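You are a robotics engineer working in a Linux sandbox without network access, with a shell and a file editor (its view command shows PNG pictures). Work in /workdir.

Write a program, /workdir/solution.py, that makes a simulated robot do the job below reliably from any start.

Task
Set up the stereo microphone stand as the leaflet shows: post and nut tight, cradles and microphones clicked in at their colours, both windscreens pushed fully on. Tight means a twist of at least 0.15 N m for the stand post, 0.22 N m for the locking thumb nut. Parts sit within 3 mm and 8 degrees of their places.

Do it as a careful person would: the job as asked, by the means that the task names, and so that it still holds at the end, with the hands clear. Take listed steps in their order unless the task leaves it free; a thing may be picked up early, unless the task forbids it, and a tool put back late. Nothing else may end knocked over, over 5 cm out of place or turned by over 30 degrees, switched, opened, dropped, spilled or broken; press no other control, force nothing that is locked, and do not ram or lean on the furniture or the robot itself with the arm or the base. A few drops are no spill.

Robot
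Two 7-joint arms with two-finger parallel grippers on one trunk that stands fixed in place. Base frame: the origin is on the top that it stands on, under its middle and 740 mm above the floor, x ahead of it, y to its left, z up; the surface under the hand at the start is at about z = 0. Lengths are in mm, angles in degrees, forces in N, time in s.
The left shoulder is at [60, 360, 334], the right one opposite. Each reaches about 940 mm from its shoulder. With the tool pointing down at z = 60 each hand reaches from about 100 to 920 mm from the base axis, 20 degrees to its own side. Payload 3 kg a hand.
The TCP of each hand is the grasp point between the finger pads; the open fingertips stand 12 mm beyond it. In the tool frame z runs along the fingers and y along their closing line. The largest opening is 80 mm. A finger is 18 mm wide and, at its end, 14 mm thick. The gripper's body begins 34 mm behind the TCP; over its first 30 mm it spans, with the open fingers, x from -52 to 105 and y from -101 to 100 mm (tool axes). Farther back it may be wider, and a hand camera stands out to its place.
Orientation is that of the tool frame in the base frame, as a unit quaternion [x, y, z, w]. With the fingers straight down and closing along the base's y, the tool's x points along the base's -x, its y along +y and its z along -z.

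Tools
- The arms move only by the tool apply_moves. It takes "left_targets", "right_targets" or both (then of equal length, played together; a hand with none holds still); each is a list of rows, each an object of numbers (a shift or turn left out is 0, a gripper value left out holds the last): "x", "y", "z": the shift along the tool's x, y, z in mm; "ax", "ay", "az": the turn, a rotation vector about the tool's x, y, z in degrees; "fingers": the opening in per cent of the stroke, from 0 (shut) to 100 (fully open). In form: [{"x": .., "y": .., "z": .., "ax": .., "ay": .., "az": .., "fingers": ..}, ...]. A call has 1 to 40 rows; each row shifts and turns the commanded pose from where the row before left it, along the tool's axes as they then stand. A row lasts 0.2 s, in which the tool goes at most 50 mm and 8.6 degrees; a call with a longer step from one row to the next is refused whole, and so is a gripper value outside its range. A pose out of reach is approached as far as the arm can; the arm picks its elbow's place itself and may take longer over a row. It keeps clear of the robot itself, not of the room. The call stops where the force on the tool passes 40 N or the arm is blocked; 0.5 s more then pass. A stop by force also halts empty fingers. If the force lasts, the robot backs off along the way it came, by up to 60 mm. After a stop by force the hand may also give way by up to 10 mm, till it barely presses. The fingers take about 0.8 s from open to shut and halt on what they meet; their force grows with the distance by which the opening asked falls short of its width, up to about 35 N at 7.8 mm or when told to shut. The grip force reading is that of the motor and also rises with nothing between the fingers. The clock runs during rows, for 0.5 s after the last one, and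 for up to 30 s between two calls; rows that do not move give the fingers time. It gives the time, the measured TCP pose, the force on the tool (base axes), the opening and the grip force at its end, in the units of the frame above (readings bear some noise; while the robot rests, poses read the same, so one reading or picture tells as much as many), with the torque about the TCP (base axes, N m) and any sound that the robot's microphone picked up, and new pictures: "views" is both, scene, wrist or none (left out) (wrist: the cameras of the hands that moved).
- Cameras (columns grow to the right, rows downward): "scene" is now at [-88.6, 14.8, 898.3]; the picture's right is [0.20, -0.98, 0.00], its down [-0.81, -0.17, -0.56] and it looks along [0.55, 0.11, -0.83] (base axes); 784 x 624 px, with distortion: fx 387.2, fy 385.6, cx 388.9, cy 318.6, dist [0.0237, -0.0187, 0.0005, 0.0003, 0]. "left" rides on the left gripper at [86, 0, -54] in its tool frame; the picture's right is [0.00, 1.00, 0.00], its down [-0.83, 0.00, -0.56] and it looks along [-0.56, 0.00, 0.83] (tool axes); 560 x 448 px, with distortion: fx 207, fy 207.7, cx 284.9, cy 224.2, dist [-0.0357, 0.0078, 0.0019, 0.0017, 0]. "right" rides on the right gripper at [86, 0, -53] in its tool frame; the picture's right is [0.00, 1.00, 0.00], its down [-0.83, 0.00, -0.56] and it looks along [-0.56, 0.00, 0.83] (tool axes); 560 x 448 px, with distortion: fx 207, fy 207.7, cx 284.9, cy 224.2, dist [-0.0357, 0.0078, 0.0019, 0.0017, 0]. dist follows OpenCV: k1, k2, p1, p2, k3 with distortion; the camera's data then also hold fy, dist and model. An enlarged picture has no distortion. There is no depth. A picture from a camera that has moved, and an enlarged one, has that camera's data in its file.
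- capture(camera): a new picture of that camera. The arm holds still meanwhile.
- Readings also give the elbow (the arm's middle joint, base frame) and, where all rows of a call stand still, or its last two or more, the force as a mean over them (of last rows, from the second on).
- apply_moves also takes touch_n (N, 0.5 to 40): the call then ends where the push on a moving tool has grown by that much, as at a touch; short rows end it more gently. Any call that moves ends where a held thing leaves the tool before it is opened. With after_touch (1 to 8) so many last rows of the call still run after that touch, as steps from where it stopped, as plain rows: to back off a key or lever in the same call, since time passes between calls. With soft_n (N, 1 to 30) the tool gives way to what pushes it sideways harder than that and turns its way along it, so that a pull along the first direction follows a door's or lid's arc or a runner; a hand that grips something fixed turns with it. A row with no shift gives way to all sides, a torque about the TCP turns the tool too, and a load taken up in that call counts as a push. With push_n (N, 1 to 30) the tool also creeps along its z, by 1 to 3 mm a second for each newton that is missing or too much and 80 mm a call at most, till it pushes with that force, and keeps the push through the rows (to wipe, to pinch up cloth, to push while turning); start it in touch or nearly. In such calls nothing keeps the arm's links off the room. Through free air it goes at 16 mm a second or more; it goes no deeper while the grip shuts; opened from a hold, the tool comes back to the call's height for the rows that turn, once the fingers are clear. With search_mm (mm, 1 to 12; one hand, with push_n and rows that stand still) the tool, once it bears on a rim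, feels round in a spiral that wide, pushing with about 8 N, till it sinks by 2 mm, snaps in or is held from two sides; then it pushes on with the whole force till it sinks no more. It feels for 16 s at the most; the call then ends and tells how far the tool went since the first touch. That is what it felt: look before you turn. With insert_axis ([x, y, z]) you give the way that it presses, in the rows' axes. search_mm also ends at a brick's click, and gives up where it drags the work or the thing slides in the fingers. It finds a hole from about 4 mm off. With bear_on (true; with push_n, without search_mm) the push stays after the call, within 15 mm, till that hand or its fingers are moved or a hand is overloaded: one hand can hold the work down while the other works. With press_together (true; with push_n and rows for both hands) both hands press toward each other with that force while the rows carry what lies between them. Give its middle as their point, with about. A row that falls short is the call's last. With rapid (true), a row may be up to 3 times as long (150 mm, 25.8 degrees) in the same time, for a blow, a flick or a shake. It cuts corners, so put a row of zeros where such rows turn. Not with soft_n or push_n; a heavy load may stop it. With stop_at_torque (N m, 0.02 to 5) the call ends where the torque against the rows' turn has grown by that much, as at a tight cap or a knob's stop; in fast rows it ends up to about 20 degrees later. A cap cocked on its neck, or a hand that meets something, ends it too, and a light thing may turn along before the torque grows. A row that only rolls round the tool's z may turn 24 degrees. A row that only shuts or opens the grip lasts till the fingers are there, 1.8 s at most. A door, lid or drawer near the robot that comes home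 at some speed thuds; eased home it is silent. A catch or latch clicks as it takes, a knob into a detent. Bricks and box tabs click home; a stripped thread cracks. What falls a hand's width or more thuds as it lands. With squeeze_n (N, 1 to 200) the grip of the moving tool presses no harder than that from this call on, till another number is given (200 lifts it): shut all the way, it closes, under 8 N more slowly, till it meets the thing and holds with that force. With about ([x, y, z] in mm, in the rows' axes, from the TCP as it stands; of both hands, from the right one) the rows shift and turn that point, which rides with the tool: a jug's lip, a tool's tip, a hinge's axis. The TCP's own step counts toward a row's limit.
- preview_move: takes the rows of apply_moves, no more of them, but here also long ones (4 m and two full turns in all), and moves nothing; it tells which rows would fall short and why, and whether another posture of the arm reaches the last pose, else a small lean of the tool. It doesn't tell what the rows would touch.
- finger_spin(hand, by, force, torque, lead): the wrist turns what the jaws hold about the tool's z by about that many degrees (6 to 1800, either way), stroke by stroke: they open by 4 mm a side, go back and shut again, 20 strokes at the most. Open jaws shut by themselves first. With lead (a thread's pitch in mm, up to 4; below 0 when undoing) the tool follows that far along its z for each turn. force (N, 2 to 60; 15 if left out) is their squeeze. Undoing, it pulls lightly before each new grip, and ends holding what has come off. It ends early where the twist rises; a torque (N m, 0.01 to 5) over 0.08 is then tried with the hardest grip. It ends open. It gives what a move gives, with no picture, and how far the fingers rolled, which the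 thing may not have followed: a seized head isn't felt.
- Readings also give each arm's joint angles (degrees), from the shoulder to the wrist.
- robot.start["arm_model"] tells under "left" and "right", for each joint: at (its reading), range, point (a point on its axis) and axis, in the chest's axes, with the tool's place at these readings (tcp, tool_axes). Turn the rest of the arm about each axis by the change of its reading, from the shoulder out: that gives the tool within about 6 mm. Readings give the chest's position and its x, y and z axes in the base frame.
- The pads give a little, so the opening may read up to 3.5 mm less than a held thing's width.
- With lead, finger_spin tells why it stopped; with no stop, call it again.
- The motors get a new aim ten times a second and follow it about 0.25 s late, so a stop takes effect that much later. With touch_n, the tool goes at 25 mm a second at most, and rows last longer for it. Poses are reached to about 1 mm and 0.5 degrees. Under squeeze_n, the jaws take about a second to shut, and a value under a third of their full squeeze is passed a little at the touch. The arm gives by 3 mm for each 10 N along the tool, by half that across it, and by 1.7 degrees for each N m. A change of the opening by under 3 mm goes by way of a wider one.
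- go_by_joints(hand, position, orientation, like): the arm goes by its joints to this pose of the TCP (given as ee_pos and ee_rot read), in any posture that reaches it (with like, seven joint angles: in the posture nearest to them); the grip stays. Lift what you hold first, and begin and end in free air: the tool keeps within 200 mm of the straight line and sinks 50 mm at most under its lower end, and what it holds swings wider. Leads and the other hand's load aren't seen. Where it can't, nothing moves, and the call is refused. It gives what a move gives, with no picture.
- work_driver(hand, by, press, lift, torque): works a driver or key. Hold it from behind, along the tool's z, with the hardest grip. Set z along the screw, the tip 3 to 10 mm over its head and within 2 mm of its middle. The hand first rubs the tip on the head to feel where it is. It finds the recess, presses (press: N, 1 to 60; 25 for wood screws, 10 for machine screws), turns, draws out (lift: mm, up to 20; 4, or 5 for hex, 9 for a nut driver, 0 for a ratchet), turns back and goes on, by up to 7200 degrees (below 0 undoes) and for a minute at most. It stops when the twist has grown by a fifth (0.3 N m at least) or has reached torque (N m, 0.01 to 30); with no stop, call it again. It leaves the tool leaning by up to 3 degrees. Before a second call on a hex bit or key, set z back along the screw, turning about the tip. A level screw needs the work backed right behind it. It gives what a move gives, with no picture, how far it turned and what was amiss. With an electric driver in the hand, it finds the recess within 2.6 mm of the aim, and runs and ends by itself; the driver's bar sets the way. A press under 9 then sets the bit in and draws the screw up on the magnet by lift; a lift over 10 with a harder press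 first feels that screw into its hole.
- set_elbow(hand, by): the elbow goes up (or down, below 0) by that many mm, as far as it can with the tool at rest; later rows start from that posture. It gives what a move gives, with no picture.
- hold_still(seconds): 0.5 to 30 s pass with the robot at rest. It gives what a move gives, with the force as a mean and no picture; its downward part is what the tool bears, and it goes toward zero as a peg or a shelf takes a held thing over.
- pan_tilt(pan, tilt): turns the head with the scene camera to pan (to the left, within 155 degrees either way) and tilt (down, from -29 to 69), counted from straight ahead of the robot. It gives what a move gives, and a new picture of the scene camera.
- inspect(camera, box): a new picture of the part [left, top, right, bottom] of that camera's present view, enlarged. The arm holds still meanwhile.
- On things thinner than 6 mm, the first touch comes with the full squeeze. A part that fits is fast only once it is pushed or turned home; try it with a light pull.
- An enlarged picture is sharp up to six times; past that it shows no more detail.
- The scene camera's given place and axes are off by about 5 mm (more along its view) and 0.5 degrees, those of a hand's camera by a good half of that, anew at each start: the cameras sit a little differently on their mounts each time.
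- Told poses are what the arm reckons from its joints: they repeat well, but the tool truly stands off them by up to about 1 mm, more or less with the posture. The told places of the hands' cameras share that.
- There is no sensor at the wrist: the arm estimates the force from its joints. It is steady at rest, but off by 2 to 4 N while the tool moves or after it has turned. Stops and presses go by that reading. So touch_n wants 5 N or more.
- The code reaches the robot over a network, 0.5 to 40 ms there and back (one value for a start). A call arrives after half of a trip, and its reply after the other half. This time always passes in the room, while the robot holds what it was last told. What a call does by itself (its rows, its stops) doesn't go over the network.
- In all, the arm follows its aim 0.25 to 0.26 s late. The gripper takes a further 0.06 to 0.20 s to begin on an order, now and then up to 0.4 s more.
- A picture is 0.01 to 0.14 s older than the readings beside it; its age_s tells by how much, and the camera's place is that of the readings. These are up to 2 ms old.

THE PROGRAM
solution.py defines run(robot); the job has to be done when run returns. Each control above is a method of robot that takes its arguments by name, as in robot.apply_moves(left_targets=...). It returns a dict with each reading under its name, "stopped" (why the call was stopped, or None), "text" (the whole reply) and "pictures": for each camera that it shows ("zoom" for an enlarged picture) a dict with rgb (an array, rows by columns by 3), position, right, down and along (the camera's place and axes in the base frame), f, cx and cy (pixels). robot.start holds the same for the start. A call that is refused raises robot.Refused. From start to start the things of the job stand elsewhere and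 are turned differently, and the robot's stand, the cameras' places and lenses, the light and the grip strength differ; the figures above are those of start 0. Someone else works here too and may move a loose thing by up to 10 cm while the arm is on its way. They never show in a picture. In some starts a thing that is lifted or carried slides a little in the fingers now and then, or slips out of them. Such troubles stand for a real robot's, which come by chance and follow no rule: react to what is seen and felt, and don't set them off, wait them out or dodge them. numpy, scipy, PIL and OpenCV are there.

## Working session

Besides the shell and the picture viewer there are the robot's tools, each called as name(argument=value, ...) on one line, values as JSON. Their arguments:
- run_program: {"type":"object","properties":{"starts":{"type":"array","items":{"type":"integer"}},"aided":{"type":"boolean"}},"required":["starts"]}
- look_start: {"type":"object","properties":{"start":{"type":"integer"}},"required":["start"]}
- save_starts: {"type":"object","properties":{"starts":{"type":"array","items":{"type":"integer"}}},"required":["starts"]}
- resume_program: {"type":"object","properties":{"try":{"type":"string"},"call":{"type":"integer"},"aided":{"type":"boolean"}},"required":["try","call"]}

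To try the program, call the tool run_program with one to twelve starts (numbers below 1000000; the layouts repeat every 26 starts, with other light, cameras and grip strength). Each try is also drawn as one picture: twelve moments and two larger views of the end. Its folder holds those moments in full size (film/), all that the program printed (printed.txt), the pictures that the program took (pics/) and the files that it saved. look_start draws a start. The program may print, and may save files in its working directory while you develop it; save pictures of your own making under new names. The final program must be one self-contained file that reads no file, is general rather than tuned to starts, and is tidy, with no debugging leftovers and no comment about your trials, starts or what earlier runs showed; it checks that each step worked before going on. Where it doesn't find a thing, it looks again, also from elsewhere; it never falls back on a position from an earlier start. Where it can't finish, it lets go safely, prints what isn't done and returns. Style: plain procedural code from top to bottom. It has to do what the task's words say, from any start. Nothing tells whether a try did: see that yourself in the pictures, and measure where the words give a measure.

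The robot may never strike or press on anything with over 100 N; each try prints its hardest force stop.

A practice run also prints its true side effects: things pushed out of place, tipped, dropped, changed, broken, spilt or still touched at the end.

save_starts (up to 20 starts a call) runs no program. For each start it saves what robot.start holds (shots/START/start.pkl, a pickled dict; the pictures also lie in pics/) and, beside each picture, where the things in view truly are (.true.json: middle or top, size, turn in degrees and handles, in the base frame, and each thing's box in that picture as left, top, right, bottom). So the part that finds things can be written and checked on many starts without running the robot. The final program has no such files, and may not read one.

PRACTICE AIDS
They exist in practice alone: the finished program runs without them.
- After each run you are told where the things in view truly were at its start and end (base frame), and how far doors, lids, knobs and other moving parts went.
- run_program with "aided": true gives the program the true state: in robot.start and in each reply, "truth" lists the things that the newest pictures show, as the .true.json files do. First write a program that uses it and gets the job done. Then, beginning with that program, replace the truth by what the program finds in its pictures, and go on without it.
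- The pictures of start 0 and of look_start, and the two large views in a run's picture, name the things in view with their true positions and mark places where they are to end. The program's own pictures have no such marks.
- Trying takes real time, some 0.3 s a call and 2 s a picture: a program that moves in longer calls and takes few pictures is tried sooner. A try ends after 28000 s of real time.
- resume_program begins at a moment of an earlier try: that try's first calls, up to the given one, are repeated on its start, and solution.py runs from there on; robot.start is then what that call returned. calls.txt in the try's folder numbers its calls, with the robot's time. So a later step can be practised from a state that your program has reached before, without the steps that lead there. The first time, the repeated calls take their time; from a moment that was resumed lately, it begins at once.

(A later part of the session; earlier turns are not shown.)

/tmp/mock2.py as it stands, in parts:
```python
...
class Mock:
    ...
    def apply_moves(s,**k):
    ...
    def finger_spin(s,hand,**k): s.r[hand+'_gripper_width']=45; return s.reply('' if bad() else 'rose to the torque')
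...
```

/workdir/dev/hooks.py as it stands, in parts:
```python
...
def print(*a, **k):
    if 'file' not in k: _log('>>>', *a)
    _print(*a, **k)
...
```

```bash
cd /workdir && sed -n 1700,1978p solution.py
```

```text
    point, T = (job.place[name] @ in_line)[:3, 3], tool(job, hand)
    if norm((T[:3, 3] - point) * (1, 1, 0.5)) > 2 or angle(T[:3, 2], -UP) > 2.5:
        let_go(job, hand)
        take_hold(job, hand, name, downward(point, heading(job, hand, point)), across)
    job.place[name] = seat_of(job, name)
    firm = tighten(job, hand, tight)
    back_away(job, hand)
    confirm(job, hand, name)
    if not firm:
        raise Setback(f'the {name} does not get tight')


def lay_on(job, hand, name):
    if hand in job.held:
        slide_on(job, hand, name, 0, 0.8)
        let_go(job, hand)
    confirm(job, hand, name)


def new_clips(job):
    """How many more clips are shut than the finished parts account for."""
    return job.clips - sum(name.endswith(('cradle', 'microphone')) for name in job.done)


def press_home(job, hand, name):
    """Press on top of a cradle or a microphone with the fingertips."""
    T = raised(above(job, hand, name), -28)
    glide(job, hand, raised(T, 20), pace=20, opening=12 * ('cradle' in name), rest=2)
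    lean_on(job, hand, T, 8.5)
    play(job, hand, way(job.aim[hand], raised(T, 5), 3))
    glide(job, hand, raised(T, 25), pace=15, opening=STROKE)


def click_cradle(job, hand, name):
    if hand in job.held:
        slide_on(job, hand, name, 0, 2.5)
        let_go(job, hand)
    confirm(job, hand, name)
    if new_clips(job) < 1:
        press_home(job, hand, name)
    if new_clips(job) < 1:
        unseat(job, name)
        raise Setback(f'the {name} does not click in')


def turn_round(job, hand, name):
    """Draw a cradle off its peg and click it on again the other way round."""
    ways = [(job.place[name] @ turn('z', a) @ grip, across) for a in (0, 180)
            for _, across, grip in SHAPES[name]['grips'] if angle(grip[:3, 2], -UP) < 1]
    T, across = min(ways, key=lambda way: strain(job, hand, way[0]) - way[1]
                    + strain(job, hand, way[0] @ turn('z', 180)))
    take_off(job, hand, name, T, across)
    T = job.aim[hand] @ turn('z', 180)
    glide(job, hand, T, swivel=swivel_to(job, hand, T))
    click_cradle(job, hand, name)
    job.done.add(name)


def click_microphone(job, hand, name):
    """A cradle's clip takes the microphone one way round only, though its ends look alike."""
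    for _ in range(3):
        if hand in job.held:
            slide_on(job, hand, name, 0.5, 0)
            let_go(job, hand)
        if new_clips(job) < 1:
            confirm(job, hand, name)
            press_home(job, hand, name)
        if new_clips(job) > 0 and misfit(job, hand, name) < IN_PLACE:
            return
        P = job.place[name]
        ways = [downward(carry(P, -30 * UP) + 3 * UP, bearing(P[:3, 2]) + a) for a in (0, 180)]
        take_off(job, hand, name, min(ways, key=lambda T: strain(job, hand, T)), 20)
        park(job, hand)
        turn_round(job, OTHER[hand], SEATS[name][0])
        park(job, OTHER[hand])
    raise Setback(f'the {name} does not click in')


def mend_clips(job):
    """Press the clips home again after one was heard to let go."""
    survey(job, 'foot')
    hand = nearest_hand(job, 'foot')
    for name in ('red microphone', 'white microphone'):
        name = name if name in job.stand else SEATS[name][0]
        if name in job.stand and new_clips(job) < 0:
            confirm(job, hand, name)
            press_home(job, hand, name)
    job.clips -= min(0, new_clips(job))


def hold_down(job, hand, name):
    """Keep a microphone in its clip with the shut fingertips, slanting in over its tail."""
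    T = job.place[name]
    T = (downward(carry(T, (0, 0, -3)) + 10 * UP, bearing(T[:3, 2])) @ turn('y', -50)
         @ frame((-9, 0, -12)))
    waiting = raised(T @ frame((0, 0, -90)), 30)
    set_fingers(job, hand, 0)
    swing_arm(job, hand, waiting, [10, 0, 10, 130, 80, 60, -140])
    job.retreat[hand] = [raised(T, 12), waiting]
    glide(job, hand, raised(T, 12), pace=25)
    lean_on(job, hand, T, 7)


def withdraw(job, hand):
    """Take a hand out of close quarters by the way that was noted for it."""
    for T in job.retreat.pop(hand, []):
        glide(job, hand, frame(T[:3, 3], job.aim[hand][:3, :3]), pace=12)


def ease_along(job, hand, T, axis, stops, most, give_way):
    """Step toward T along the axis, through these distances from it, with `most` N at most.

    Gives the distance that is left."""
    settle(job, hand, frame((stops[0] + 2.5) * axis) @ T)
    idle = np.mean([feel(job, hand, frame((stops[0] + d) * axis) @ T) for d in (1.5, 1, 0.5)], 0)
    for stop in stops:
        force = feel(job, hand, frame(stop * axis) @ T) - idle
        sideways = force - (force @ axis) * axis
        if force @ axis > most:
            break
        if give_way and stop < stops[0] - 2 and norm(sideways) > 1.5:
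            T = frame(0.3 * unit(sideways)) @ T
    return axis @ (tool(job, hand) - T)[:3, 3]


def slip_over(job, hand, name):
    """Ease the held windscreen onto the microphone's head, far enough for it to stay there."""
    microphone, _, slide = SEATS[name]
    T = line_up(job, hand, name)
    seat, axis = T @ inv(job.held[hand][1]), job.place[microphone][:3, 2]
    glide(job, hand, frame((slide + 12) * axis + 50 * UP) @ T, pace=25)
    glide(job, hand, frame((slide + 12) * axis) @ T, pace=20)
    job.retreat[hand] = [job.aim[hand]]
    hold_down(job, OTHER[hand], microphone)
    stops = slide - np.r_[np.arange(-1, 3, 0.5), np.arange(3, 21, 1.5)]
    for up, side in ((0, 0), (0, 1), (0, -1), (-1, 0), (1, 0), *product((-1, 1), repeat=2),
                     (-2, 0), (2, 0)):
        look_in_hand(job, hand)
        T = frame(0.9 * (up * UP + side * np.cross(UP, axis))) @ seat @ job.held[hand][1]
        if ease_along(job, hand, T, axis, stops, 3, True) < slide - 12:
            join_stand(job, hand, name)
            set_fingers(job, hand, width(job, hand) + 12)
            return
        play(job, hand, way(job.aim[hand], frame((slide + 5) * axis) @ T, 2))
    raise Setback(f'the {name} does not go on')


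def push_home(job, hand, name):
    """Push a windscreen on till it bottoms, with the side of the fingertips."""
    microphone, helper = SEATS[name][0], OTHER[hand]
    seat = seat_of(job, name)
    axis = seat[:3, 2]
    T = (downward(carry(seat, 48 * UP) - 3 * UP, bearing(-axis)) @ turn('y', -6)
         @ frame((9, 0, -12)))
    behind = frame(30 * axis) @ T
    if helper not in job.retreat:
        travel(job, hand, raised(behind, 60))
        hold_down(job, helper, microphone)
    glide(job, hand, behind, pace=15)
    job.retreat[hand] = [behind, raised(behind, 60)]
    set_fingers(job, hand, 0)
    left = 21
    for most in (4.5, 5.5, 6.5, 7.5):
        stops = np.r_[np.arange(left + 2, 2, -2.5), np.arange(1.5, -3, -0.7)]
        left = ease_along(job, hand, T, axis, stops, most, False)
        if left < 0.3:
            break
    job.place[name] = frame(max(left, 0) * axis) @ seat
    withdraw(job, hand)
    withdraw(job, helper)
    park(job, helper)
    set_fingers(job, hand, STROKE)


def push_windscreen(job, hand, name):
    microphone = SEATS[name][0]
    if hand in job.held:
        slip_over(job, hand, name)
    else:
        measure(job, hand, microphone, job.place[microphone][:3, 3], above(job, hand, name))
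    push_home(job, hand, name)
    confirm(job, hand, name)


def try_threads(job):
    """Twist the nut once more, which tries the post as well, after all the pushing on the bar."""
    hand = nearest_hand(job, 'nut')
    _, across, in_line = SHAPES['nut']['grips'][0]
    survey(job, 'nut')
    T = downward((job.place['nut'] @ in_line)[:3, 3] + 2 * UP, bearing(job.place['bar'][:, 0]) + 12)
    take_hold(job, hand, 'nut', T, across)
    firm = spin(job, hand, 25, 1.1 * THREADS['nut'][0])
    back_away(job, hand)
    if not firm:
        raise Setback('the nut did not hold its twist')


STEPS = [(screw_on, ['post']), (lay_on, ['ring']), (lay_on, ['bar']), (screw_on, ['nut']),
         (click_cradle, ['red cradle', 'white cradle']),
         (click_microphone, ['red microphone', 'white microphone']),
         (push_windscreen, ['first windscreen', 'second windscreen'])]


def fit_part(job, fitting, name):
    survey(job, name)
    if SEATS[name][0] not in job.stand:
        raise Setback(f'the {SEATS[name][0]} has come off')
    hand = nearest_hand(job, name) if name in job.stand else fetch(job, name)
    fitting(job, hand, name)
    job.done.add(name)
    print(f'The {name} is on.')


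def clear_hands(job):
    """Leave both hands empty, open and aside."""
    for hand in ('right', 'left'):
        withdraw(job, hand)
    for hand in sorted(SIDE, key=lambda hand: (hand in job.held, SIDE[hand] * job.aim[hand][1, 3])):
        if hand in job.held:
            put_aside(job, hand)
        park(job, hand)
        set_fingers(job, hand, STROKE)


def attempt(job, action, *arguments):
    """Do something; after a setback, say so and make the hands free. Tells whether it worked."""
    try:
        action(job, *arguments)
        return True
    except Setback as setback:
        print(f'Setback: {setback}.')
    for _ in range(3):
        try:
            clear_hands(job)
            break
        except Setback as setback:
            print(f'Setback: {setback}.')
    return False


def assemble(job):
    """Go through the steps in order, and stop at one that cannot be done; gives what is left."""
    tries = dict.fromkeys([*SEATS, 'clips', 'threads'], 0)
    ready = any(attempt(job, get_ready) for _ in range(4))
    while ready and max(tries.values()) < 7:
        steps = [step for step in STEPS if not job.done.issuperset(step[1])]
        if new_clips(job) < 0:
            tries['clips'] += 1
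            attempt(job, mend_clips)
        elif steps:
            fitting, names = steps[0]
            name = min((name for name in names if name not in job.done), key=tries.get)
            tries[name] += not attempt(job, fit_part, fitting, name)
        elif attempt(job, try_threads) and new_clips(job) >= 0:
            return []
        else:
            tries['threads'] += 2
    return [name for name in SEATS if name not in job.done] or ['last check of threads and clips']


def new_job(robot):
    """All that is known of the robot and of the things."""
    lenses = {camera: told_view(picture) for camera, picture in robot.start['pictures'].items()}
    job = SimpleNamespace(
        robot=robot, readings=dict(robot.start), clips=0, lens=lenses, tone={},
        fix={camera: np.eye(4) for camera in lenses},
        offset={camera: np.zeros(3) for camera in lenses},
        board=None, place={}, stand=[], done=set(), held={}, retreat={}, bad_grips=[],
        misses={name: [] for name in SHAPES})
    job.aim = {hand: tool(job, hand) for hand in SIDE}
    job.mount = {hand: inv(job.aim[hand]) @ lenses[hand]['C'] for hand in SIDE}
    return job


def run(robot):
    job = new_job(robot)
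    left = assemble(job)
    attempt(job, clear_hands)
    print('Not done: ' + ', '.join(left) + '.' if left else 'The stand is set up.')
```

```bash
cd /workdir && sed -n 1,32p solution.py && sed -n 1325,1700p solution.py
```

```text
"""Sets up the stereo microphone stand in the leaflet's order.

Lengths are in mm, angles in degrees, and a frame is a 4 x 4 matrix. Parts are found by
their colours and measured by fitting their edges to enlarged pictures.
"""
import re
from itertools import product
from types import SimpleNamespace

import cv2
import numpy as np
from numpy.linalg import inv, norm
from scipy.spatial import ConvexHull, KDTree
from scipy.spatial.transform import Rotation as Rot

UP = np.array([0.0, 0.0, 1.0])
SIDEWAYS, OVER = (1, 0, 0), (0.001, 0, -1)
SIDE = {'left': 1, 'right': -1}
OTHER = {'left': 'right', 'right': 'left'}
STROKE = 80.0
BOARD_TOP = 9.0
REST_HEIGHT = 12.0
SURE = 0.55
IN_PLACE = 2.5


class Setback(Exception):
    """A step did not work out and may be tried again."""


# ---------------------------------------------------------------- geometry

    find_bench(job)


# ------------------------------------------------------------ handling parts

def rested(job, name, T):
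    """T upright where it nearly is so, and on the ground where it nearly is there."""
    pivot = frame(middle(SHAPES[name], T))
    if angle(T[:3, 2], UP) < 3.5:
        T = pivot @ swing(T[:3, 2], UP) @ inv(pivot) @ T
    drop = ground(job, pivot[None, :3, 3])[0] - carry(T, SHAPES[name]['cloud'])[:, 2].min()
    return raised(T, drop) if -2.5 < drop < 3.5 else T


def look_down_on(job, hand, name):
    """Measure a loose part and its neighbours from above."""
    overlook(job, hand, middle(SHAPES[name], job.place[name]))
    view = zoom(job, hand, outline(job, name), 55)
    T = look_for(job, [view], name, 18)
    if T is None:
        job.misses[name].append(middle(SHAPES[name], job.place.pop(name)))
        raise Setback(f'the {name} is not where it was')
    job.place[name] = T
    for other in set(job.place) - set(job.stand) - {name}:
        if share_in_view(view, SHAPES[other], job.place[other]) > 0.3:
            T, met = refit([view], SHAPES[other], job.place[other], (4, 4, 0.2, 0, 0, 1),
                           (6, 5, 4, 3, 2, 1))
            if met > 0.4:
                job.place[other] = T
    return view


def close_on(job, hand, T, across):
    """Come in along the fingers to T, and shut them on something of this width."""
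    try:
        glide(job, hand, T @ frame((0, 0, -4)), pace=5, touch_n=12)
        settle(job, hand, T)
        opening = width(job, hand)
        set_fingers(job, hand, 0)
        if not 0.55 * across < width(job, hand) < across + 1.5:
            set_fingers(job, hand, opening)
            raise Setback('the fingers did not close on the part alone')
    except Setback:
        job.bad_grips.append(T)
        glide(job, hand, T @ frame((0, 0, -50)), pace=20)
        raise


def squared(shape, grip):
    """The grip once the fingers have pressed the part's flanks flat against their pads."""
    flank = unit(grip[:3, 1] * (1, 1, 0))
    flank = flank.round() if shape['period'] else flank
    return frame(grip[:3, 3], (swing(grip[:3, 1], flank) @ grip)[:3, :3])


def pick_up(job, hand, name):
    """Take a loose part by the best grip that there is room for."""
    shape = SHAPES[name]
    views = [look_down_on(job, hand, name)]
    job.place[name] = rested(job, name, job.place[name])
    for looked_twice in (False, True):
        _, T, opening, across = plan_grip(job, hand, name, job.place[name])
        if T is None:
            raise Setback(f'the {hand} hand has no room to take the {name}')
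        hover = T @ frame((0, 0, -55))
        if norm(untwist(inv(job.aim[hand]) @ hover)) > 12:
            travel(job, hand, hover, opening=opening, rest=2)
        else:
            glide(job, hand, hover, opening=opening)
        if not looked_twice:
            views.append(zoom(job, hand, outline(job, name), 10))
            sure, found = polish(views, shape, job.place[name])
            if max(sure, polish(views[1:], shape, found)[0]) < 0.4:
                raise Setback(f'the {name} has moved')
            job.place[name] = rested(job, name, found)
    close_on(job, hand, T, across)
    job.held[hand] = (name, squared(shape, inv(job.place.pop(name)) @ tool(job, hand)))
    job.misses[name].clear()
    glide(job, hand, raised(T, 65), pace=20)


def find_close_up(views, shape, T, axes, reach, give):
    """Find a part near T in close pictures; reach and give are shifts and turns in `axes`."""
    local = inv(axes) @ T
    turns = lattice(*[spread(r, 3) for r in reach[3:]])
    shifts = lattice(*[spread(r, 1) for r in reach[:3]]) @ axes[:3, :3].T
    frames = [axes @ twist(np.r_[0, 0, 0, t]) @ local for t in turns]
    scores = np.array([sum(edge_scores(v, shape, F, shifts, 1) for v in views) for F in frames])
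    far = frame(shifts[scores.max(0).argmax()]) @ frames[scores.max(1).argmax()]
    near, met = refit(views, shape, T, give, (1.5, 1, 0.7, 0.5, 0.4), axes)
    far, far_met = refit(views, shape, far, give, (1.5, 1, 0.7, 0.5, 0.4), axes)
    return (far, far_met) if far_met > met + 0.08 else (near, met)


def look_in_hand(job, hand):
    """Measure how the held part sits between the fingers."""
    name, grip = job.held[hand]
    shape, T = SHAPES[name], tool(job, hand)
    P = carry(inv(grip), shape['cloud'])
    P = P[(P[:, 2] > -16) & (np.abs(P[:, 0]) < 65)]
    view = zoom(job, hand, carry(T, P), 9, colours=False)
    found, met = find_close_up([view], shape, T @ inv(grip), T, (9, 0, 9, 0, 21, 0),
                               (2, 1, 2, 0.3, 3, 1))
    if met < 0.35:
        raise Setback(f'the {name} is not seen in the fingers')
    job.held[hand] = (name, inv(found) @ T)


def close_views(job, hand, points, T):
    """Two pictures of these points, with the tool to either side of T."""
    stations = [T @ frame((0, y, 0)) for y in (-28, 28)]
    lift = headroom(job, hand, stations)
    travel(job, hand, raised(stations[0], lift), rest=2)
    views = [zoom(job, hand, points, 8, colours=False)]
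    glide(job, hand, raised(stations[1], lift), pace=25, rest=2)
    return views + [zoom(job, hand, points, 8, colours=False)]


def locate(job, views, name, about):
    """The frame of a part of the stand, as close pictures around a point show it."""
    give = np.array(FREEDOM[name.split()[-1]])
    T, met = find_close_up(views, SHAPES[name], job.place[name], frame(about), 3 * give, give)
    if met < 0.3:
        job.misses[name].append(about)
        raise Setback(f'the {name} is not seen in its place')
    job.misses[name].clear()
    return T


def measure(job, hand, name, about, station):
    """Measure a part of the stand around a point; if it has moved, all of the stand has."""
    P = outline(job, name)
    P = P[norm(P - about, axis=1) < (45 if name in ('bar', 'foot', 'post') else 110)]
    T = locate(job, close_views(job, hand, P[P[:, 2] > BOARD_TOP + 22], station), name, about)
    move = untwist(frame(-about) @ T @ inv(job.place[name]) @ frame(about)) * (1, 1, 0, 0, 0, 1)
    if norm(move) > 2:
        move_stand(job, frame(about) @ twist(move) @ frame(-about))
    job.place[name] = T


def line_up(job, hand, name):
    """Measure the held part and its seat; gives the tool frame that seats the part."""
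    base, _, slide = SEATS[name]
    goal, grip = seat_of(job, name), job.held[hand][1]
    T = seating(job, hand, name, grip, width(job, hand), obstacles(job))[1]
    if T is None:
        raise Setback(f'the {name} cannot be put on as it is held')
    spin = inv(raised(goal, 2)) @ T @ inv(grip)
    above = raised(T, slide + 22)
    if 'windscreen' in name:
        above = frame(-25 * goal[:3, 2]) @ above
    measure(job, hand, base, carry(goal, slide * UP) if name in THREADS else goal[:3, 3], above)
    look_in_hand(job, hand)
    T = seat_of(job, name) @ spin @ job.held[hand][1]
    if gap(np.vstack([finger_boxes(width(job, hand)), HAND_BOXES]), raised(T, 1),
           obstacles(job)) == 0:
        raise Setback(f'the {name} has slid too far in the fingers')
    return T


def feed(job, hand, T, start, end, lag=2.0):
    """Lower the tool in short steps between two heights over T, till something holds it up.

    Gives the height that it got to."""
    for height in np.linspace(start, end, int((start - end) / 3) + 2)[1:]:
        play(job, hand, way(job.aim[hand], raised(T, height), 1.6), rest=1)
        reached = tool(job, hand)[2, 3] - T[2, 3]
        if reached - height > lag:
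            break
    return reached


def slide_on(job, hand, name, stop, push):
    """Slide the held part down till it is `stop` mm short of its seat, and lean on it a little."""
    slide = SEATS[name][2]
    for nudges in (((0, 0), (0.8, 0), (-0.8, 0)), ((0, 0), (0, 0.8), (0, -0.8))):
        seat = line_up(job, hand, name)
        glide(job, hand, raised(seat, slide + 12), pace=20)
        for nudge in nudges:
            T = frame(carry(turn('z', yaw_of(seat)), nudge + (0,))) @ seat
            settle(job, hand, raised(T, slide + 2))
            clips = job.clips
            if feed(job, hand, T, slide + 2, stop - push) < stop + 1.8 or job.clips > clips:
                join_stand(job, hand, name)
                return
            play(job, hand, way(job.aim[hand], raised(T, slide + 5), 4))
        glide(job, hand, raised(seat, slide + 22), pace=20)
    raise Setback(f'the {name} does not go on')


def let_go(job, hand):
    """Open the fingers a little and draw them out."""
    set_fingers(job, hand, width(job, hand) + 12)
    back_away(job, hand)


def leave(job, hand):
    """Note that the held part now rests where it is."""
    name, grip = job.held.pop(hand)
    job.place[name] = tool(job, hand) @ inv(grip)


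def join_stand(job, hand, name):
    leave(job, hand)
    job.place[name] = frame(job.place[name][:3, 3], seat_of(job, name)[:3, :3])
    job.stand.append(name)


def take_hold(job, hand, name, T, across):
    """Measure a part of the stand afresh, and shut the fingers on it at about T."""
    grip = inv(job.place[name]) @ T
    set_fingers(job, hand, across + 20)
    measure(job, hand, name, T[:3, 3], raised(T, 50))
    T = job.place[name] @ grip
    glide(job, hand, raised(T, 45))
    close_on(job, hand, T, across)


def take_off(job, hand, name, T, across):
    """Lift a part off the stand again, gripping it at about T."""
    take_hold(job, hand, name, T, across)
    unseat(job, name)
    T = tool(job, hand)
    job.held[hand] = (name, inv(job.place.pop(name)) @ T)
    play(job, hand, way(job.aim[hand], raised(T, 14), 1.0))
    glide(job, hand, raised(T, 35), pace=15)


def back_away(job, hand):
    glide(job, hand, job.aim[hand] @ frame((0, 0, -48)), pace=15)


def lean_on(job, hand, T, force):
    """Lower the fingers from just above T till they push down with this force or a clip takes."""
    settle(job, hand, raised(T, 3.5))
    idle, clips = feel(job, hand, raised(T, 2.5))[2], job.clips
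    for height in np.arange(1.0, -10.0, -0.8):
        if feel(job, hand, raised(T, height))[2] - idle > force or job.clips > clips:
            return
    raise Setback('the fingers met nothing to press on')


def free_spots(job, hand, radius):
    """Six spots of the board with room for a part of this radius, each with a cost."""
    spots = carry(job.board, lattice(spread(100, 20), spread(360, 20), 0))
    spots = spots[SIDE[hand] * spots[:, 1] > -130]
    slabs = carry(job.board, lattice(spread(175, 10), spread(410, 10), 0))
    cloud = np.vstack([obstacles(job), slabs[ground(job, slabs) != BOARD_TOP]])
    costs = 300 / np.clip(KDTree(cloud[:, :2]).query(spots[:, :2])[0] - radius, 1, 80)
    for i, spot in enumerate(spots):
        T = downward(spot, heading(job, hand, spot))
        costs[i] += (norm(from_shoulder(job, hand, spot)) / 30 + min(strain(job, hand, T), 1000)
                     + 30 * (forearm_gap(job, hand, T) < 40))
    best = []
    for _ in range(6):
        best.append((costs.min(), spots[costs.argmin()]))
        costs[norm(spots - best[-1][1], axis=1) < 70] = np.inf
    return best


def resting_on(shape, R, spot):
    """The frame of a part with the axes R that touches the ground at this spot."""
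    return frame(spot - np.r_[middle(shape, R)[:2], carry(R, shape['cloud'])[:, 2].min()]) @ R


def steadied(shape, R):
    """The axes that a part takes on when it is let go with the axes R."""
    tip = min(resting_tilts(shape) - angle(R[:3, 2], UP), key=abs)
    return twist(np.r_[0, 0, 0, tip * unit(np.cross(UP, R[:3, 2]))]) @ R


def layings(job, hand, spot):
    """The three best ways to set the held part down on a spot: cost, tool frame, part's frame."""
    name, grip = job.held[hand]
    shape, cloud = SHAPES[name], obstacles(job)
    seat, yaw = seat_of(job, name), heading(job, hand, spot)
    handy = seat[:3, 2] + 0.5 * turn('z', yaw)[:3, 0]
    options = []
    for roll in range(0, 360, 30):
        for cost, lean in ways_to_lay(shape, grip)[:6]:
            R = downward((0, 0, 0), yaw + roll) @ turn('y', lean) @ inv(grip)
            cost += (angle(R[:3, 2], handy) + (name == 'bar') * angle(R[:3, 0], seat[:3, 0])) / 6
            more, T = easiest(job, hand, [resting_on(shape, R, spot) @ grip],
                              [width(job, hand) + 12], cloud)
            if T is not None:
                options.append((cost + more, T, resting_on(shape, steadied(shape, R), spot)))
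                break
    return sorted(options, key=lambda option: option[0])[:3]


def put_aside(job, hand):
    """Set what the hand holds down on the board, where and how it is best taken up again."""
    name = job.held[hand][0]
    spots = free_spots(job, hand, np.ptp(SHAPES[name]['cloud'], axis=0).max() / 2)
    options = [(np.inf, downward(spots[0][1] + 14 * UP, heading(job, hand, spots[0][1])))]
    for cost, spot in spots:
        for more, T, place in layings(job, hand, spot):
            options.append((cost + more + best_hand(job, name, place)[0], T))
    T = min(options, key=lambda option: option[0])[1]
    travel(job, hand, raised(T, 20))
    feed(job, hand, T, 20, -1)
    leave(job, hand)
    let_go(job, hand)


def fetch(job, name):
    """Pick a part up, ready to be seated; one that lies badly is first set down a better way.

    Gives the hand that holds it."""
    for _ in range(4):
        _, hand = best_hand(job, name, job.place[name])
        park(job, OTHER[hand])
        pick_up(job, hand, name)
        grip = job.held[hand][1]
        if seating(job, hand, name, grip, width(job, hand), obstacles(job))[1] is not None:
            return hand
        look_in_hand(job, hand)
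        put_aside(job, hand)
    raise Setback(f'the {name} cannot be taken the right way round')


# ------------------------------------------------------- the leaflet's steps

def above(job, hand, name):
    """A tool frame from which the hand's camera has a close view of a part of the stand."""
    P = outline(job, name)
    point = np.r_[middle(SHAPES[name], job.place[name])[:2], P[:, 2].max() + 40]
    T = downward(point, yaw_of(job.aim[hand]))
    handy = norm(job.aim[hand][:3, 3] - point) < 120 and abs(wrist_angle(job, hand, T) + 45) < 152
    return T if handy else downward(point, heading(job, hand, point))


def misfit(job, hand, name):
    """Look how many mm a part of the stand sits off its place; a tilt counts as well."""
    base = SEATS[name][0]
    station = above(job, hand, name)
    if name.endswith(('microphone', 'windscreen')):
        views = close_views(job, hand, np.vstack([outline(job, name), outline(job, base)]), station)
        for part in (base, name):
            job.place[part] = locate(job, views, part, middle(SHAPES[part], job.place[part]))
    else:
        measure(job, hand, name, station[:3, 3] - 55 * UP, station)
    off = inv(seat_of(job, name)) @ job.place[name]
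    return max(norm(off[:3, 3]), angle(off[:3, 2], UP) / 2)


def confirm(job, hand, name):
    off = misfit(job, hand, name)
    if off > IN_PLACE:
        if name not in THREADS and 'windscreen' not in name:
            unseat(job, name)
        raise Setback(f'the {name} sits {off:.1f} mm off its place')


def spin(job, hand, by, torque):
    """Turn what is between the fingers clockwise; tells whether it held this torque."""
    reply = call(job, 'finger_spin', hand=hand, by=by, force=20, torque=torque, lead=PITCH)
    job.aim[hand] = tool(job, hand)
    return 'rose to the torque' in reply['text']


def tighten(job, hand, tight):
    """Run a thread down, then give it a firm last twist."""
    for _ in range(3):
        if spin(job, hand, 900, 1.1 * tight):
            if spin(job, hand, 25, 1.35 * tight) or spin(job, hand, 25, 1.1 * tight):
                return True
    return False


def screw_on(job, hand, name):
    tight, length = THREADS[name]
    _, across, in_line = SHAPES[name]['grips'][0]
    if hand in job.held:
        slide_on(job, hand, name, length, 1.5)
    point, T = (job.place[name] @ in_line)[:3, 3], tool(job, hand)
```

```bash
cd /workdir && cp solution.py bak/solution_036.py && cat > solution.py <<'EOF'
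def run(robot):
    print(robot.start['text'])
EOF
ls runs/036_start129/pics | tail -12; ls runs/036_start126/pics | wc -l; sed -n 340,470p runs/036_start126/calls.txt | awk '{printf "%s:%s:%s ", $1,$2,$4}'
```

```text
716_zoom.json
716_zoom.png
717_zoom.json
717_zoom.png
718_zoom.json
718_zoom.png
719_zoom.json
719_zoom.png
722_zoom.json
722_zoom.png
724_zoom.json
724_zoom.png
370
340:692.0:apply_moves 341:693.5:apply_moves 342:694.6:apply_moves 343:694.6:inspect 344:696.2:apply_moves 345:696.2:inspect 346:697.4:apply_moves 347:699.8:apply_moves 348:700.7:apply_moves 349:702.2:apply_moves 350:705.5:apply_moves 351:706.5:apply_moves 352:709.9:apply_moves 353:711.5:apply_moves 354:714.0:apply_moves 355:714.0:inspect 356:715.6:apply_moves 357:715.6:inspect 358:716.7:apply_moves 359:719.0:apply_moves 360:719.9:apply_moves 361:721.5:apply_moves 362:725.0:apply_moves 363:725.9:apply_moves 364:730.8:apply_moves 365:731.9:apply_moves 366:732.0:inspect 367:733.5:apply_moves 368:733.5:inspect 369:734.1:inspect 370:735.1:apply_moves 371:736.2:apply_moves 372:737.4:apply_moves 373:738.5:apply_moves 374:739.6:apply_moves 375:740.7:apply_moves 376:741.8:apply_moves 377:743.0:apply_moves 378:744.9:apply_moves 379:746.2:apply_moves 380:747.4:apply_moves 381:747.4:inspect 382:748.9:apply_moves 383:748.9:inspect 384:755.2:apply_moves 385:756.8:go_by_joints 386:760.5:apply_moves 387:760.5:inspect 388:762.1:apply_moves 389:762.1:inspect 390:762.4:inspect 391:763.6:apply_moves 392:764.7:apply_moves 393:765.6:apply_moves 394:766.7:apply_moves 395:767.9:apply_moves 396:769.0:apply_moves 397:770.1:apply_moves 398:771.2:apply_moves 399:772.6:apply_moves 400:774.0:apply_moves 401:775.2:apply_moves 402:775.2:inspect 403:776.7:apply_moves 404:776.7:inspect 405:781.0:apply_moves 406:781.0:inspect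 407:786.5:inspect 408:786.6:inspect 409:786.6:inspect 410:796.4:apply_moves 411:796.5:inspect 412:798.4:apply_moves 413:798.4:inspect 414:799.7:apply_moves 415:802.4:apply_moves 416:803.3:apply_moves 417:804.3:apply_moves 418:805.2:apply_moves 419:806.5:apply_moves 420:807.8:apply_moves 421:810.6:apply_moves 422:810.6:inspect 423:812.1:apply_moves 424:812.1:inspect 425:812.4:inspect 426:813.5:apply_moves 427:814.6:apply_moves 428:815.6:apply_moves 429:816.7:apply_moves 430:817.8:apply_moves 431:818.9:apply_moves 432:820.1:apply_moves 433:821.2:apply_moves 434:822.5:apply_moves 435:823.8:apply_moves 436:825.0:apply_moves 437:825.0:inspect 438:826.5:apply_moves 439:826.5:inspect 440:828.8:apply_moves 441:830.2:apply_moves 442:831.5:apply_moves 443:833.0:apply_moves 444:834.3:apply_moves 445:835.6:apply_moves 446:837.0:apply_moves 447:838.3:apply_moves 448:839.6:apply_moves 449:841.0:apply_moves 450:842.3:apply_moves 451:843.6:apply_moves 452:844.9:apply_moves 453:845.9:apply_moves 454:847.4:apply_moves 455:848.5:apply_moves 456:848.5:inspect 457:850.0:apply_moves 458:850.1:inspect 459:851.3:apply_moves 460:853.6:apply_moves 461:854.5:apply_moves 462:855.5:apply_moves 463:856.8:apply_moves 464:860.1:apply_moves 465:861.0:apply_moves 466:864.2:apply_moves 467:865.3:apply_moves 468:868.2:apply_moves 469:868.3:inspect 470:869.8:apply_moves 
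```

resume_program(try="036_start129", call=672)

```text
start 129: the program ran to its end; ended at 1154 s after 0 calls; force stops 0; side effects: none; picture: runs/037_start129/film.png
truly, at the start (base frame, mm): microphone stand foot middle [646.0, -20.0, 30.0], turned -22.0 degrees; damping ring middle [491.0, -98.0, 14.0], turned -66.0 degrees; stereo bar middle [456.0, 212.0, 31.0], turned 90.0 degrees; foam windscreen middle [469.0, -305.0, 32.0], turned 90.0 degrees; foam windscreen middle [469.0, -245.0, 32.0], turned 90.0 degrees; stand post middle [449.0, -178.0, 71.0], turned 90.0 degrees; locking thumb nut middle [592.0, 189.0, 17.0], turned 163.0 degrees; microphone cradle middle [547.0, 257.0, 28.0], turned 90.0 degrees; white banded microphone middle [584.0, -208.0, 24.0], turned -94.0 degrees; microphone cradle middle [565.0, 117.0, 28.0], turned -164.0 degrees; red banded microphone middle [639.0, -279.0, 24.0], turned -85.0 degrees; bar rest middle [456.0, 212.0, 15.0], turned 90.0 degrees; microphone caddy middle [538.0, -238.0, 19.0], turned 90.0 degrees; microphone project board middle [560.0, -19.0, 5.0], turned 90.0 degrees; green patch plug middle [421.0, -471.0, 7.0], turned 71.0 degrees; green patch plug middle [421.0, -519.0, 7.0], turned -71.0 degrees
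truly, at the end (base frame, mm): microphone stand foot middle [645.0, -21.0, 30.0], turned -22.0 degrees; damping ring middle [645.0, -22.0, 134.0], turned -98.0 degrees; stereo bar middle [646.0, -21.0, 148.0], turned -2.0 degrees; foam windscreen middle [569.0, -74.0, 179.0], turned -2.0 degrees; foam windscreen middle [719.0, -80.0, 179.0], turned -2.0 degrees; stand post middle [645.0, -21.0, 96.0], turned 87.0 degrees; locking thumb nut middle [645.0, -21.0, 154.0], turned 92.0 degrees; microphone cradle middle [571.0, -18.0, 166.0], turned -2.0 degrees; white banded microphone middle [571.0, -20.0, 180.0], turned -2.0 degrees; microphone cradle middle [721.0, -24.0, 166.0], turned -2.0 degrees; red banded microphone middle [721.0, -26.0, 180.0], turned -2.0 degrees; microphone project board middle [560.0, -19.0, 5.0], turned 90.0 degrees; microphone caddy middle [538.0, -240.0, 19.0], turned 90.0 degrees; bar rest middle [456.0, 212.0, 15.0], turned 90.0 degrees; microphone stand leaflet middle [268.0, -78.0, 133.0], turned 93.0 degrees
clock: 1154.3
left_ee_pos: [449.8, 440.2, 329.3]
left_ee_rot: [-0.1, 0.995, 0.0, 0.0]
left_contact_force: [-1.0, -0.7, 1.6]
left_mean force: [-0.88, -0.69, 1.69]
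left_moment: [0.2, 0.05, 0.0]
left_gripper_width: 0.0
left_grasp_force: 30.8
left_joint angles: [-9.4, -26.0, -2.0, 145.6, -1.0, 60.4, 0.7]
left_elbow: [-4.0, 352.0, 653.9]
right_ee_pos: [646.1, -21.3, 163.3]
right_ee_rot: [0.138, 0.99, 0.003, 0.0]
right_contact_force: [-0.3, 0.1, -2.5]
right_mean force: [0.02, 0.09, -2.3]
right_moment: [0.1, -0.01, 0.02]
right_gripper_width: 47.7
right_grasp_force: 0.0
right_joint angles: [21.7, 33.4, 9.5, 97.0, -6.4, 49.9, 49.7]
right_elbow: [279.9, -257.9, 553.1]
chest position: [0.1, -0.2, 334.1]
chest axes: [[1.0, 0.0, 0.0], [0.0, 1.0, 0.0], [0.0, 0.0, 1.0]]
head pan, tilt: [-0.1, 56.1]
fingers rolled: 25.0
strokes: 1
```

```bash
cd /workdir && cat > solution.py <<'EOF'
def run(robot):
    for t in (0.242, 0.242, 0.3):
        r = robot.finger_spin(hand='right', by=25, force=20, torque=t, lead=1.5)
        print(t, [l for l in r['text'].splitlines() if not l.startswith(('left', 'chest', 'head', 'right_j', 'right_el'))])
EOF
grep -n "^PITCH\|^THREADS" bak/solution_036.py; sed -n 315,326p bak/solution_036.py; sed -n 811,828p bak/solution_036.py; ls runs/036_start129/pics | tail -24 | tr '\n' ' '; ls runs/036_start129/film
```

```text
416:THREADS = {'post': (0.15, 4.8), 'nut': (0.22, 6.2)}
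417:PITCH = 1.5
def nut_shape():
    s = new_shape(period=0, ups=[UP, SIDEWAYS, OVER])
    add_circles(s, 48, (16, 16), (16, 5), (5.3, 16))
    add_cylinder(s, 16, 5, 16, 6)
    add_solid(s, circles(20, (7.5, 0), (7.5, 5)))
    add_telltale(s, 10.5, 6.15, 7.5)
    s['skin'] = [('metal', circles(12, (9, 16), (13, 16), (16, 10.5), (13, 5)))]
    s['grips'] = (grips(31.5, 15, [0]) + grips(31.5, 17, (-30, 30, 45), 4)
                  + righting_grips(31.5, 15, 10.5, 0.5))
    return s


def settle(job, hand, T):
    """Go to T as exactly as the arm can."""
    idle = force_on(job, hand)
    for _ in range(5):
        glide(job, hand, T, pace=6.0, rest=1)
        if norm(force_on(job, hand) - idle) > 13:
            job.aim[hand] = tool(job, hand)
            raise Setback(f'the {hand} hand has met something')
        if norm(tool(job, hand)[:3, 3] - T[:3, 3]) < 0.45:
            return


def set_fingers(job, hand, opening):
    play(job, hand, [], opening=opening, rest=3)
    if norm(tool(job, hand)[:3, 3] - job.aim[hand][:3, 3]) > 1.2:
        job.aim[hand] = tool(job, hand)


694_zoom.json 694_zoom.png 695_zoom.json 695_zoom.png 696_zoom.json 696_zoom.png 697_zoom.json 697_zoom.png 700_zoom.json 700_zoom.png 702_zoom.json 702_zoom.png 716_zoom.json 716_zoom.png 717_zoom.json 717_zoom.png 718_zoom.json 718_zoom.png 719_zoom.json 719_zoom.png 722_zoom.json 722_zoom.png 724_zoom.json 724_zoom.png 00_0s.png
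01_57s.png
02_83s.png
03_136s.png
04_248s.png
05_308s.png
06_363s.png
07_531s.png
08_662s.png
09_816s.png
10_1006s.png
11_1201s.png
```

resume_program(try="036_start129", call=672)

```text
start 129: the program ran to its end; ended at 1187 s after 3 calls; force stops 0; side effects: none; picture: runs/038_start129/film.png
truly, at the start (base frame, mm): microphone stand foot middle [646.0, -20.0, 30.0], turned -22.0 degrees; damping ring middle [491.0, -98.0, 14.0], turned -66.0 degrees; stereo bar middle [456.0, 212.0, 31.0], turned 90.0 degrees; foam windscreen middle [469.0, -305.0, 32.0], turned 90.0 degrees; foam windscreen middle [469.0, -245.0, 32.0], turned 90.0 degrees; stand post middle [449.0, -178.0, 71.0], turned 90.0 degrees; locking thumb nut middle [592.0, 189.0, 17.0], turned 163.0 degrees; microphone cradle middle [547.0, 257.0, 28.0], turned 90.0 degrees; white banded microphone middle [584.0, -208.0, 24.0], turned -94.0 degrees; microphone cradle middle [565.0, 117.0, 28.0], turned -164.0 degrees; red banded microphone middle [639.0, -279.0, 24.0], turned -85.0 degrees; bar rest middle [456.0, 212.0, 15.0], turned 90.0 degrees; microphone caddy middle [538.0, -238.0, 19.0], turned 90.0 degrees; microphone project board middle [560.0, -19.0, 5.0], turned 90.0 degrees; green patch plug middle [421.0, -471.0, 7.0], turned 71.0 degrees; green patch plug middle [421.0, -519.0, 7.0], turned -71.0 degrees
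truly, at the end (base frame, mm): microphone stand foot middle [645.0, -21.0, 30.0], turned -22.0 degrees; damping ring middle [645.0, -22.0, 134.0], turned -98.0 degrees; stereo bar middle [646.0, -21.0, 148.0], turned -2.0 degrees; foam windscreen middle [569.0, -74.0, 179.0], turned -3.0 degrees; foam windscreen middle [718.0, -80.0, 179.0], turned -2.0 degrees; stand post middle [645.0, -21.0, 96.0], turned 87.0 degrees; locking thumb nut middle [645.0, -21.0, 154.0], turned 92.0 degrees; microphone cradle middle [571.0, -18.0, 166.0], turned -3.0 degrees; white banded microphone middle [571.0, -20.0, 180.0], turned -3.0 degrees; microphone cradle middle [721.0, -24.0, 166.0], turned -3.0 degrees; red banded microphone middle [721.0, -26.0, 180.0], turned -2.0 degrees; microphone project board middle [560.0, -19.0, 5.0], turned 90.0 degrees; microphone caddy middle [538.0, -240.0, 19.0], turned 90.0 degrees; bar rest middle [456.0, 212.0, 15.0], turned 90.0 degrees; microphone stand leaflet middle [268.0, -78.0, 133.0], turned 93.0 degrees
0.242 ['clock: 1167.3', 'right_ee_pos: [646.1, -21.3, 163.2]', 'right_ee_rot: [0.158, 0.987, 0.003, 0.0]', 'right_contact_force: [1.0, 0.3, -3.2]', 'right_mean force: [0.71, 0.19, -2.94]', 'right_moment: [0.26, 0.3, 0.08]', 'right_gripper_width: 47.7', 'right_grasp_force: 0.0', 'fingers rolled: 1.0', 'strokes: 2', 'stopped: the twist at the wrist rose to the torque asked for']
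0.242 ['clock: 1180.0', 'right_ee_pos: [646.4, -21.5, 163.1]', 'right_ee_rot: [0.17, 0.985, 0.004, 0.001]', 'right_contact_force: [1.7, 0.8, -3.1]', 'right_mean force: [1.99, 0.6, -3.2]', 'right_moment: [0.12, 0.19, 0.06]', 'right_gripper_width: 48.1', 'right_grasp_force: 0.1', 'fingers rolled: 1.0', 'strokes: 2', 'stopped: the twist at the wrist rose to the torque asked for']
0.3 ['clock: 1186.6', 'right_ee_pos: [645.7, -21.3, 162.9]', 'right_ee_rot: [0.38, 0.925, 0.002, 0.001]', 'right_contact_force: [1.4, 0.9, -2.8]', 'right_mean force: [1.8, 0.44, -3.0]', 'right_moment: [0.06, 0.27, 0.0]', 'right_gripper_width: 47.7', 'right_grasp_force: 0.1', 'fingers rolled: 25.0', 'strokes: 1']
```

```bash
cd /workdir && python3 - <<'EOF'
from PIL import Image
ims=[Image.open(f'runs/036_start129/pics/{n}_zoom.png').convert('RGB') for n in (700,702,722,724)]
print([i.size for i in ims])
W=max(i.size[0] for i in ims);H=max(i.size[1] for i in ims)
o=Image.new('RGB',(2*W,2*H))
for k,i in enumerate(ims): o.paste(i,((k%2)*W,(k//2)*H))
o.save('/tmp/nut129.png')
EOF
```

```text
[(560, 445), (560, 445), (560, 445), (560, 445)]
```

View /tmp/nut129.png

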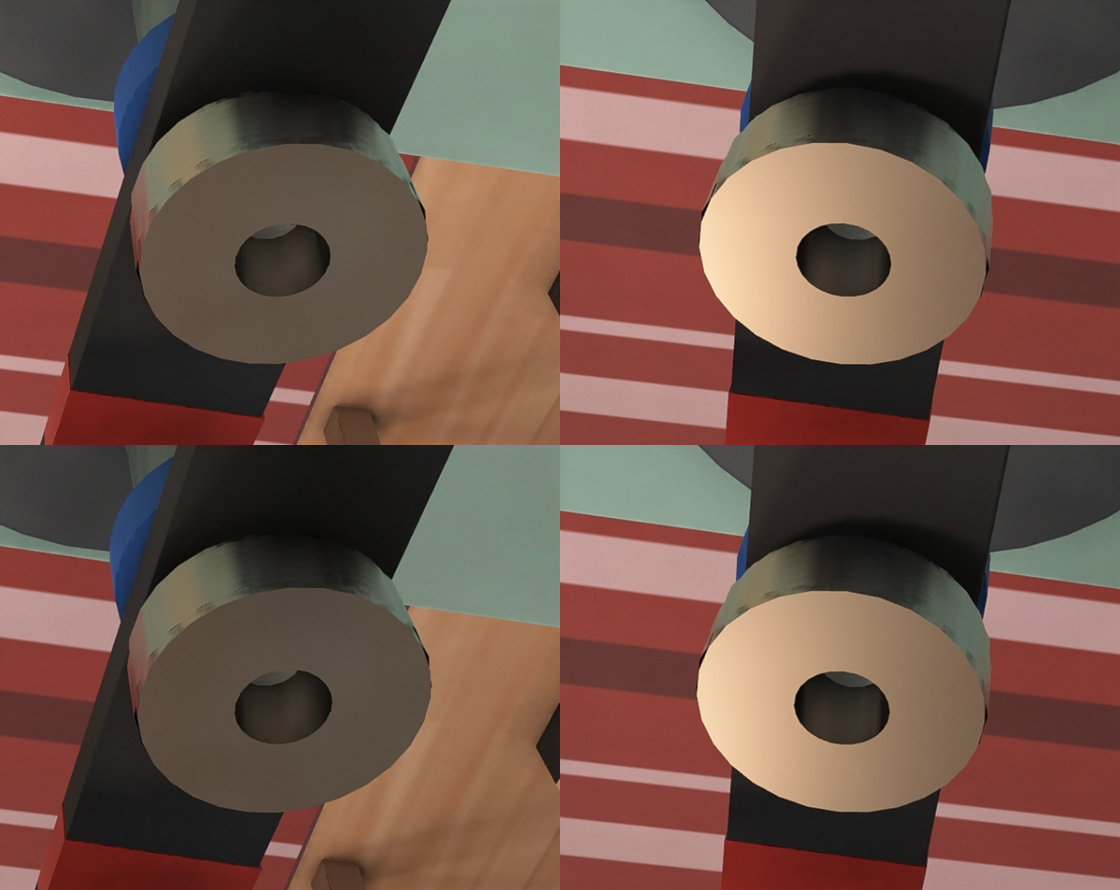

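```bash
cd /workdir && cat > solution.py <<'EOF'
def run(robot):
    def show(tag, r):
        t = {x['name']: x for x in r.get('truth', [])} if isinstance(r.get('truth'), list) else r.get('truth')
        out = []
        try:
            for k, v in t.items():
                if any(w in k for w in ('nut', 'post', 'foot', 'stereo')):
                    out.append((k, {a: b for a, b in v.items() if 'turn' in a}))
        except Exception as e:
            out = str(r.get('truth'))[:600]
        print(tag, r['right_moment'], r['right_gripper_width'], r['right_grasp_force'], out)
    r = robot.apply_moves(right_targets=[{'az': -12}, {'az': -12}, {}, {}], views='wrist'); show('open', r)
    r = robot.apply_moves(right_targets=[{'fingers': 0}, {}, {}, {}], squeeze_n=200, views='wrist'); show('shut', r)
    for i in range(16):
        r = robot.apply_moves(right_targets=[{'az': 0.5}, {}, {}], views='wrist'); show(0.5 * (i + 1), r)
    r = robot.apply_moves(right_targets=[{'fingers': 60}, {}, {}], views='wrist'); show('open', r)
EOF
```

```text
(no output)
```

resume_program(try="036_start129", call=672, aided=true)

```text
start 129: the program ran to its end; ended at 1177 s after 19 calls; force stops 0; side effects: none; picture: runs/039_start129/film.png
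truly, at the start (base frame, mm): microphone stand foot middle [646.0, -20.0, 30.0], turned -22.0 degrees; damping ring middle [491.0, -98.0, 14.0], turned -66.0 degrees; stereo bar middle [456.0, 212.0, 31.0], turned 90.0 degrees; foam windscreen middle [469.0, -305.0, 32.0], turned 90.0 degrees; foam windscreen middle [469.0, -245.0, 32.0], turned 90.0 degrees; stand post middle [449.0, -178.0, 71.0], turned 90.0 degrees; locking thumb nut middle [592.0, 189.0, 17.0], turned 163.0 degrees; microphone cradle middle [547.0, 257.0, 28.0], turned 90.0 degrees; white banded microphone middle [584.0, -208.0, 24.0], turned -94.0 degrees; microphone cradle middle [565.0, 117.0, 28.0], turned -164.0 degrees; red banded microphone middle [639.0, -279.0, 24.0], turned -85.0 degrees; bar rest middle [456.0, 212.0, 15.0], turned 90.0 degrees; microphone caddy middle [538.0, -238.0, 19.0], turned 90.0 degrees; microphone project board middle [560.0, -19.0, 5.0], turned 90.0 degrees; green patch plug middle [421.0, -471.0, 7.0], turned 71.0 degrees; green patch plug middle [421.0, -519.0, 7.0], turned -71.0 degrees
truly, at the end (base frame, mm): microphone stand foot middle [645.0, -21.0, 30.0], turned -22.0 degrees; damping ring middle [645.0, -22.0, 134.0], turned -100.0 degrees; stereo bar middle [646.0, -21.0, 148.0], turned -5.0 degrees; foam windscreen middle [567.0, -71.0, 179.0], turned -5.0 degrees; foam windscreen middle [716.0, -83.0, 179.0], turned -5.0 degrees; stand post middle [645.0, -21.0, 96.0], turned 87.0 degrees; locking thumb nut middle [645.0, -21.0, 154.0], turned 86.0 degrees; microphone cradle middle [571.0, -15.0, 166.0], turned -5.0 degrees; white banded microphone middle [571.0, -17.0, 180.0], turned -5.0 degrees; microphone cradle middle [721.0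, -27.0, 166.0], turned -5.0 degrees; red banded microphone middle [720.0, -29.0, 180.0], turned -5.0 degrees; microphone project board middle [560.0, -19.0, 5.0], turned 90.0 degrees; microphone caddy middle [538.0, -240.0, 19.0], turned 90.0 degrees; bar rest middle [456.0, 212.0, 15.0], turned 90.0 degrees; microphone stand leaflet middle [268.0, -78.0, 133.0], turned 93.0 degrees
6, 0.07, 0.07] 47.7 0.0 [('microphone stand foot', {}), ('stereo bar', {}), ('stand post', {}), ('locking thumb nut', {})]
shut [0.25, 0.08, 0.1] 31.1 40.0 [('microphone stand foot', {}), ('stereo bar', {}), ('stand post', {}), ('locking thumb nut', {})]
0.5 [0.26, 0.11, 0.28] 31.1 40.3 [('microphone stand foot', {}), ('stereo bar', {}), ('stand post', {}), ('locking thumb nut', {})]
1.0 [0.28, 0.13, 0.27] 31.1 39.4 [('microphone stand foot', {}), ('stereo bar', {}), ('stand post', {}), ('locking thumb nut', {})]
1.5 [0.31, 0.2, 0.37] 31.1 40.0 [('microphone stand foot', {}), ('stereo bar', {}), ('stand post', {}), ('locking thumb nut', {})]
2.0 [0.2, 0.15, 0.41] 31.1 39.7 [('microphone stand foot', {}), ('stereo bar', {}), ('stand post', {}), ('locking thumb nut', {})]
2.5 [0.19, -0.12, 0.42] 31.1 39.8 [('microphone stand foot', {}), ('stereo bar', {}), ('stand post', {}), ('locking thumb nut', {})]
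3.0 [0.11, -0.1, 0.38] 31.1 39.4 [('microphone stand foot', {}), ('stereo bar', {}), ('stand post', {}), ('locking thumb nut', {})]
3.5 [0.06, 0.0, 0.39] 31.1 40.0 [('microphone stand foot', {}), ('stereo bar', {}), ('stand post', {}), ('locking thumb nut', {})]
4.0 [0.13, 0.02, 0.45] 31.1 39.9 [('microphone stand foot', {}), ('stereo bar', {}), ('stand post', {}), ('locking thumb nut', {})]
4.5 [0.15, 0.12, 0.45] 31.1 40.0 [('microphone stand foot', {}), ('stereo bar', {}), ('stand post', {}), ('locking thumb nut', {})]
5.0 [0.1, 0.15, 0.52] 31.1 39.8 [('microphone stand foot', {}), ('stereo bar', {}), ('stand post', {}), ('locking thumb nut', {})]
5.5 [0.04, 0.1, 0.61] 31.1 39.9 [('microphone stand foot', {}), ('stereo bar', {}), ('stand post', {}), ('locking thumb nut', {})]
6.0 [-0.01, 0.15, 0.58] 31.1 40.2 [('microphone stand foot', {}), ('stereo bar', {}), ('stand post', {}), ('locking thumb nut', {})]
6.5 [-0.03, 0.19, 0.48] 31.1 40.4 [('microphone stand foot', {}), ('stereo bar', {}), ('stand post', {}), ('locking thumb nut', {})]
7.0 [0.06, 0.21, 0.58] 31.1 40.4 [('microphone stand foot', {}), ('stereo bar', {}), ('stand post', {}), ('locking thumb nut', {})]
7.5 [-0.03, 0.13, 0.55] 31.1 40.1 [('microphone stand foot', {}), ('stereo bar', {}), ('stand post', {}), ('locking thumb nut', {})]
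8.0 [0.09, 0.08, 0.62] 31.1 39.2 [('microphone stand foot', {}), ('stereo bar', {}), ('stand post', {}), ('locking thumb nut', {})]
open [-0.11, -0.04, 0.27] 47.7 0.0 [('microphone stand foot', {}), ('stereo bar', {}), ('stand post', {}), ('locking thumb nut', {})]
```

```bash
cd /workdir && ls; ls dev bak | head -100; grep -l -i "moment\|torque" runs/0[01]*/printed.txt | head -40; grep -h -i "crack\|strip" runs/*/printed.txt | sort | uniq -c | sort -rn | head
```

```text
bak
dev
ed.py
m0.png
m1.png
mk.sh
mont.py
pics
runs
shots
solution.py
src
start0
tab.py
bak:
solution_036.py
src_026
src_028
src_029
src_030
src_031
src_032
src_033
src_036

dev:
base.py
cal0.py
cal1.py
cal_out.pkl
cams.pkl
col.py
collect.py
dims.py
dims2.py
exp1.py
exp_drop.py
exp_twist.py
fing.py
fits.pkl
ftrace.py
head.py
hooks.py
ik.py
jl.py
leaf.py
mock.py
off.py
opt.json
t1.py
t2.py
tcal.py
tchain.py
tcol.py
tcover.py
tease.py
tease2.py
tfind.py
tflip.py
tfollow.py
thead.py
tplan.py
tpost.py
trel.py
tslab.py
tsurv.py
twind.py
tws.py
tyaw.py
runs/004_start0/printed.txt
runs/005_start0/printed.txt
runs/009_start0/printed.txt
runs/011_start0/printed.txt
```

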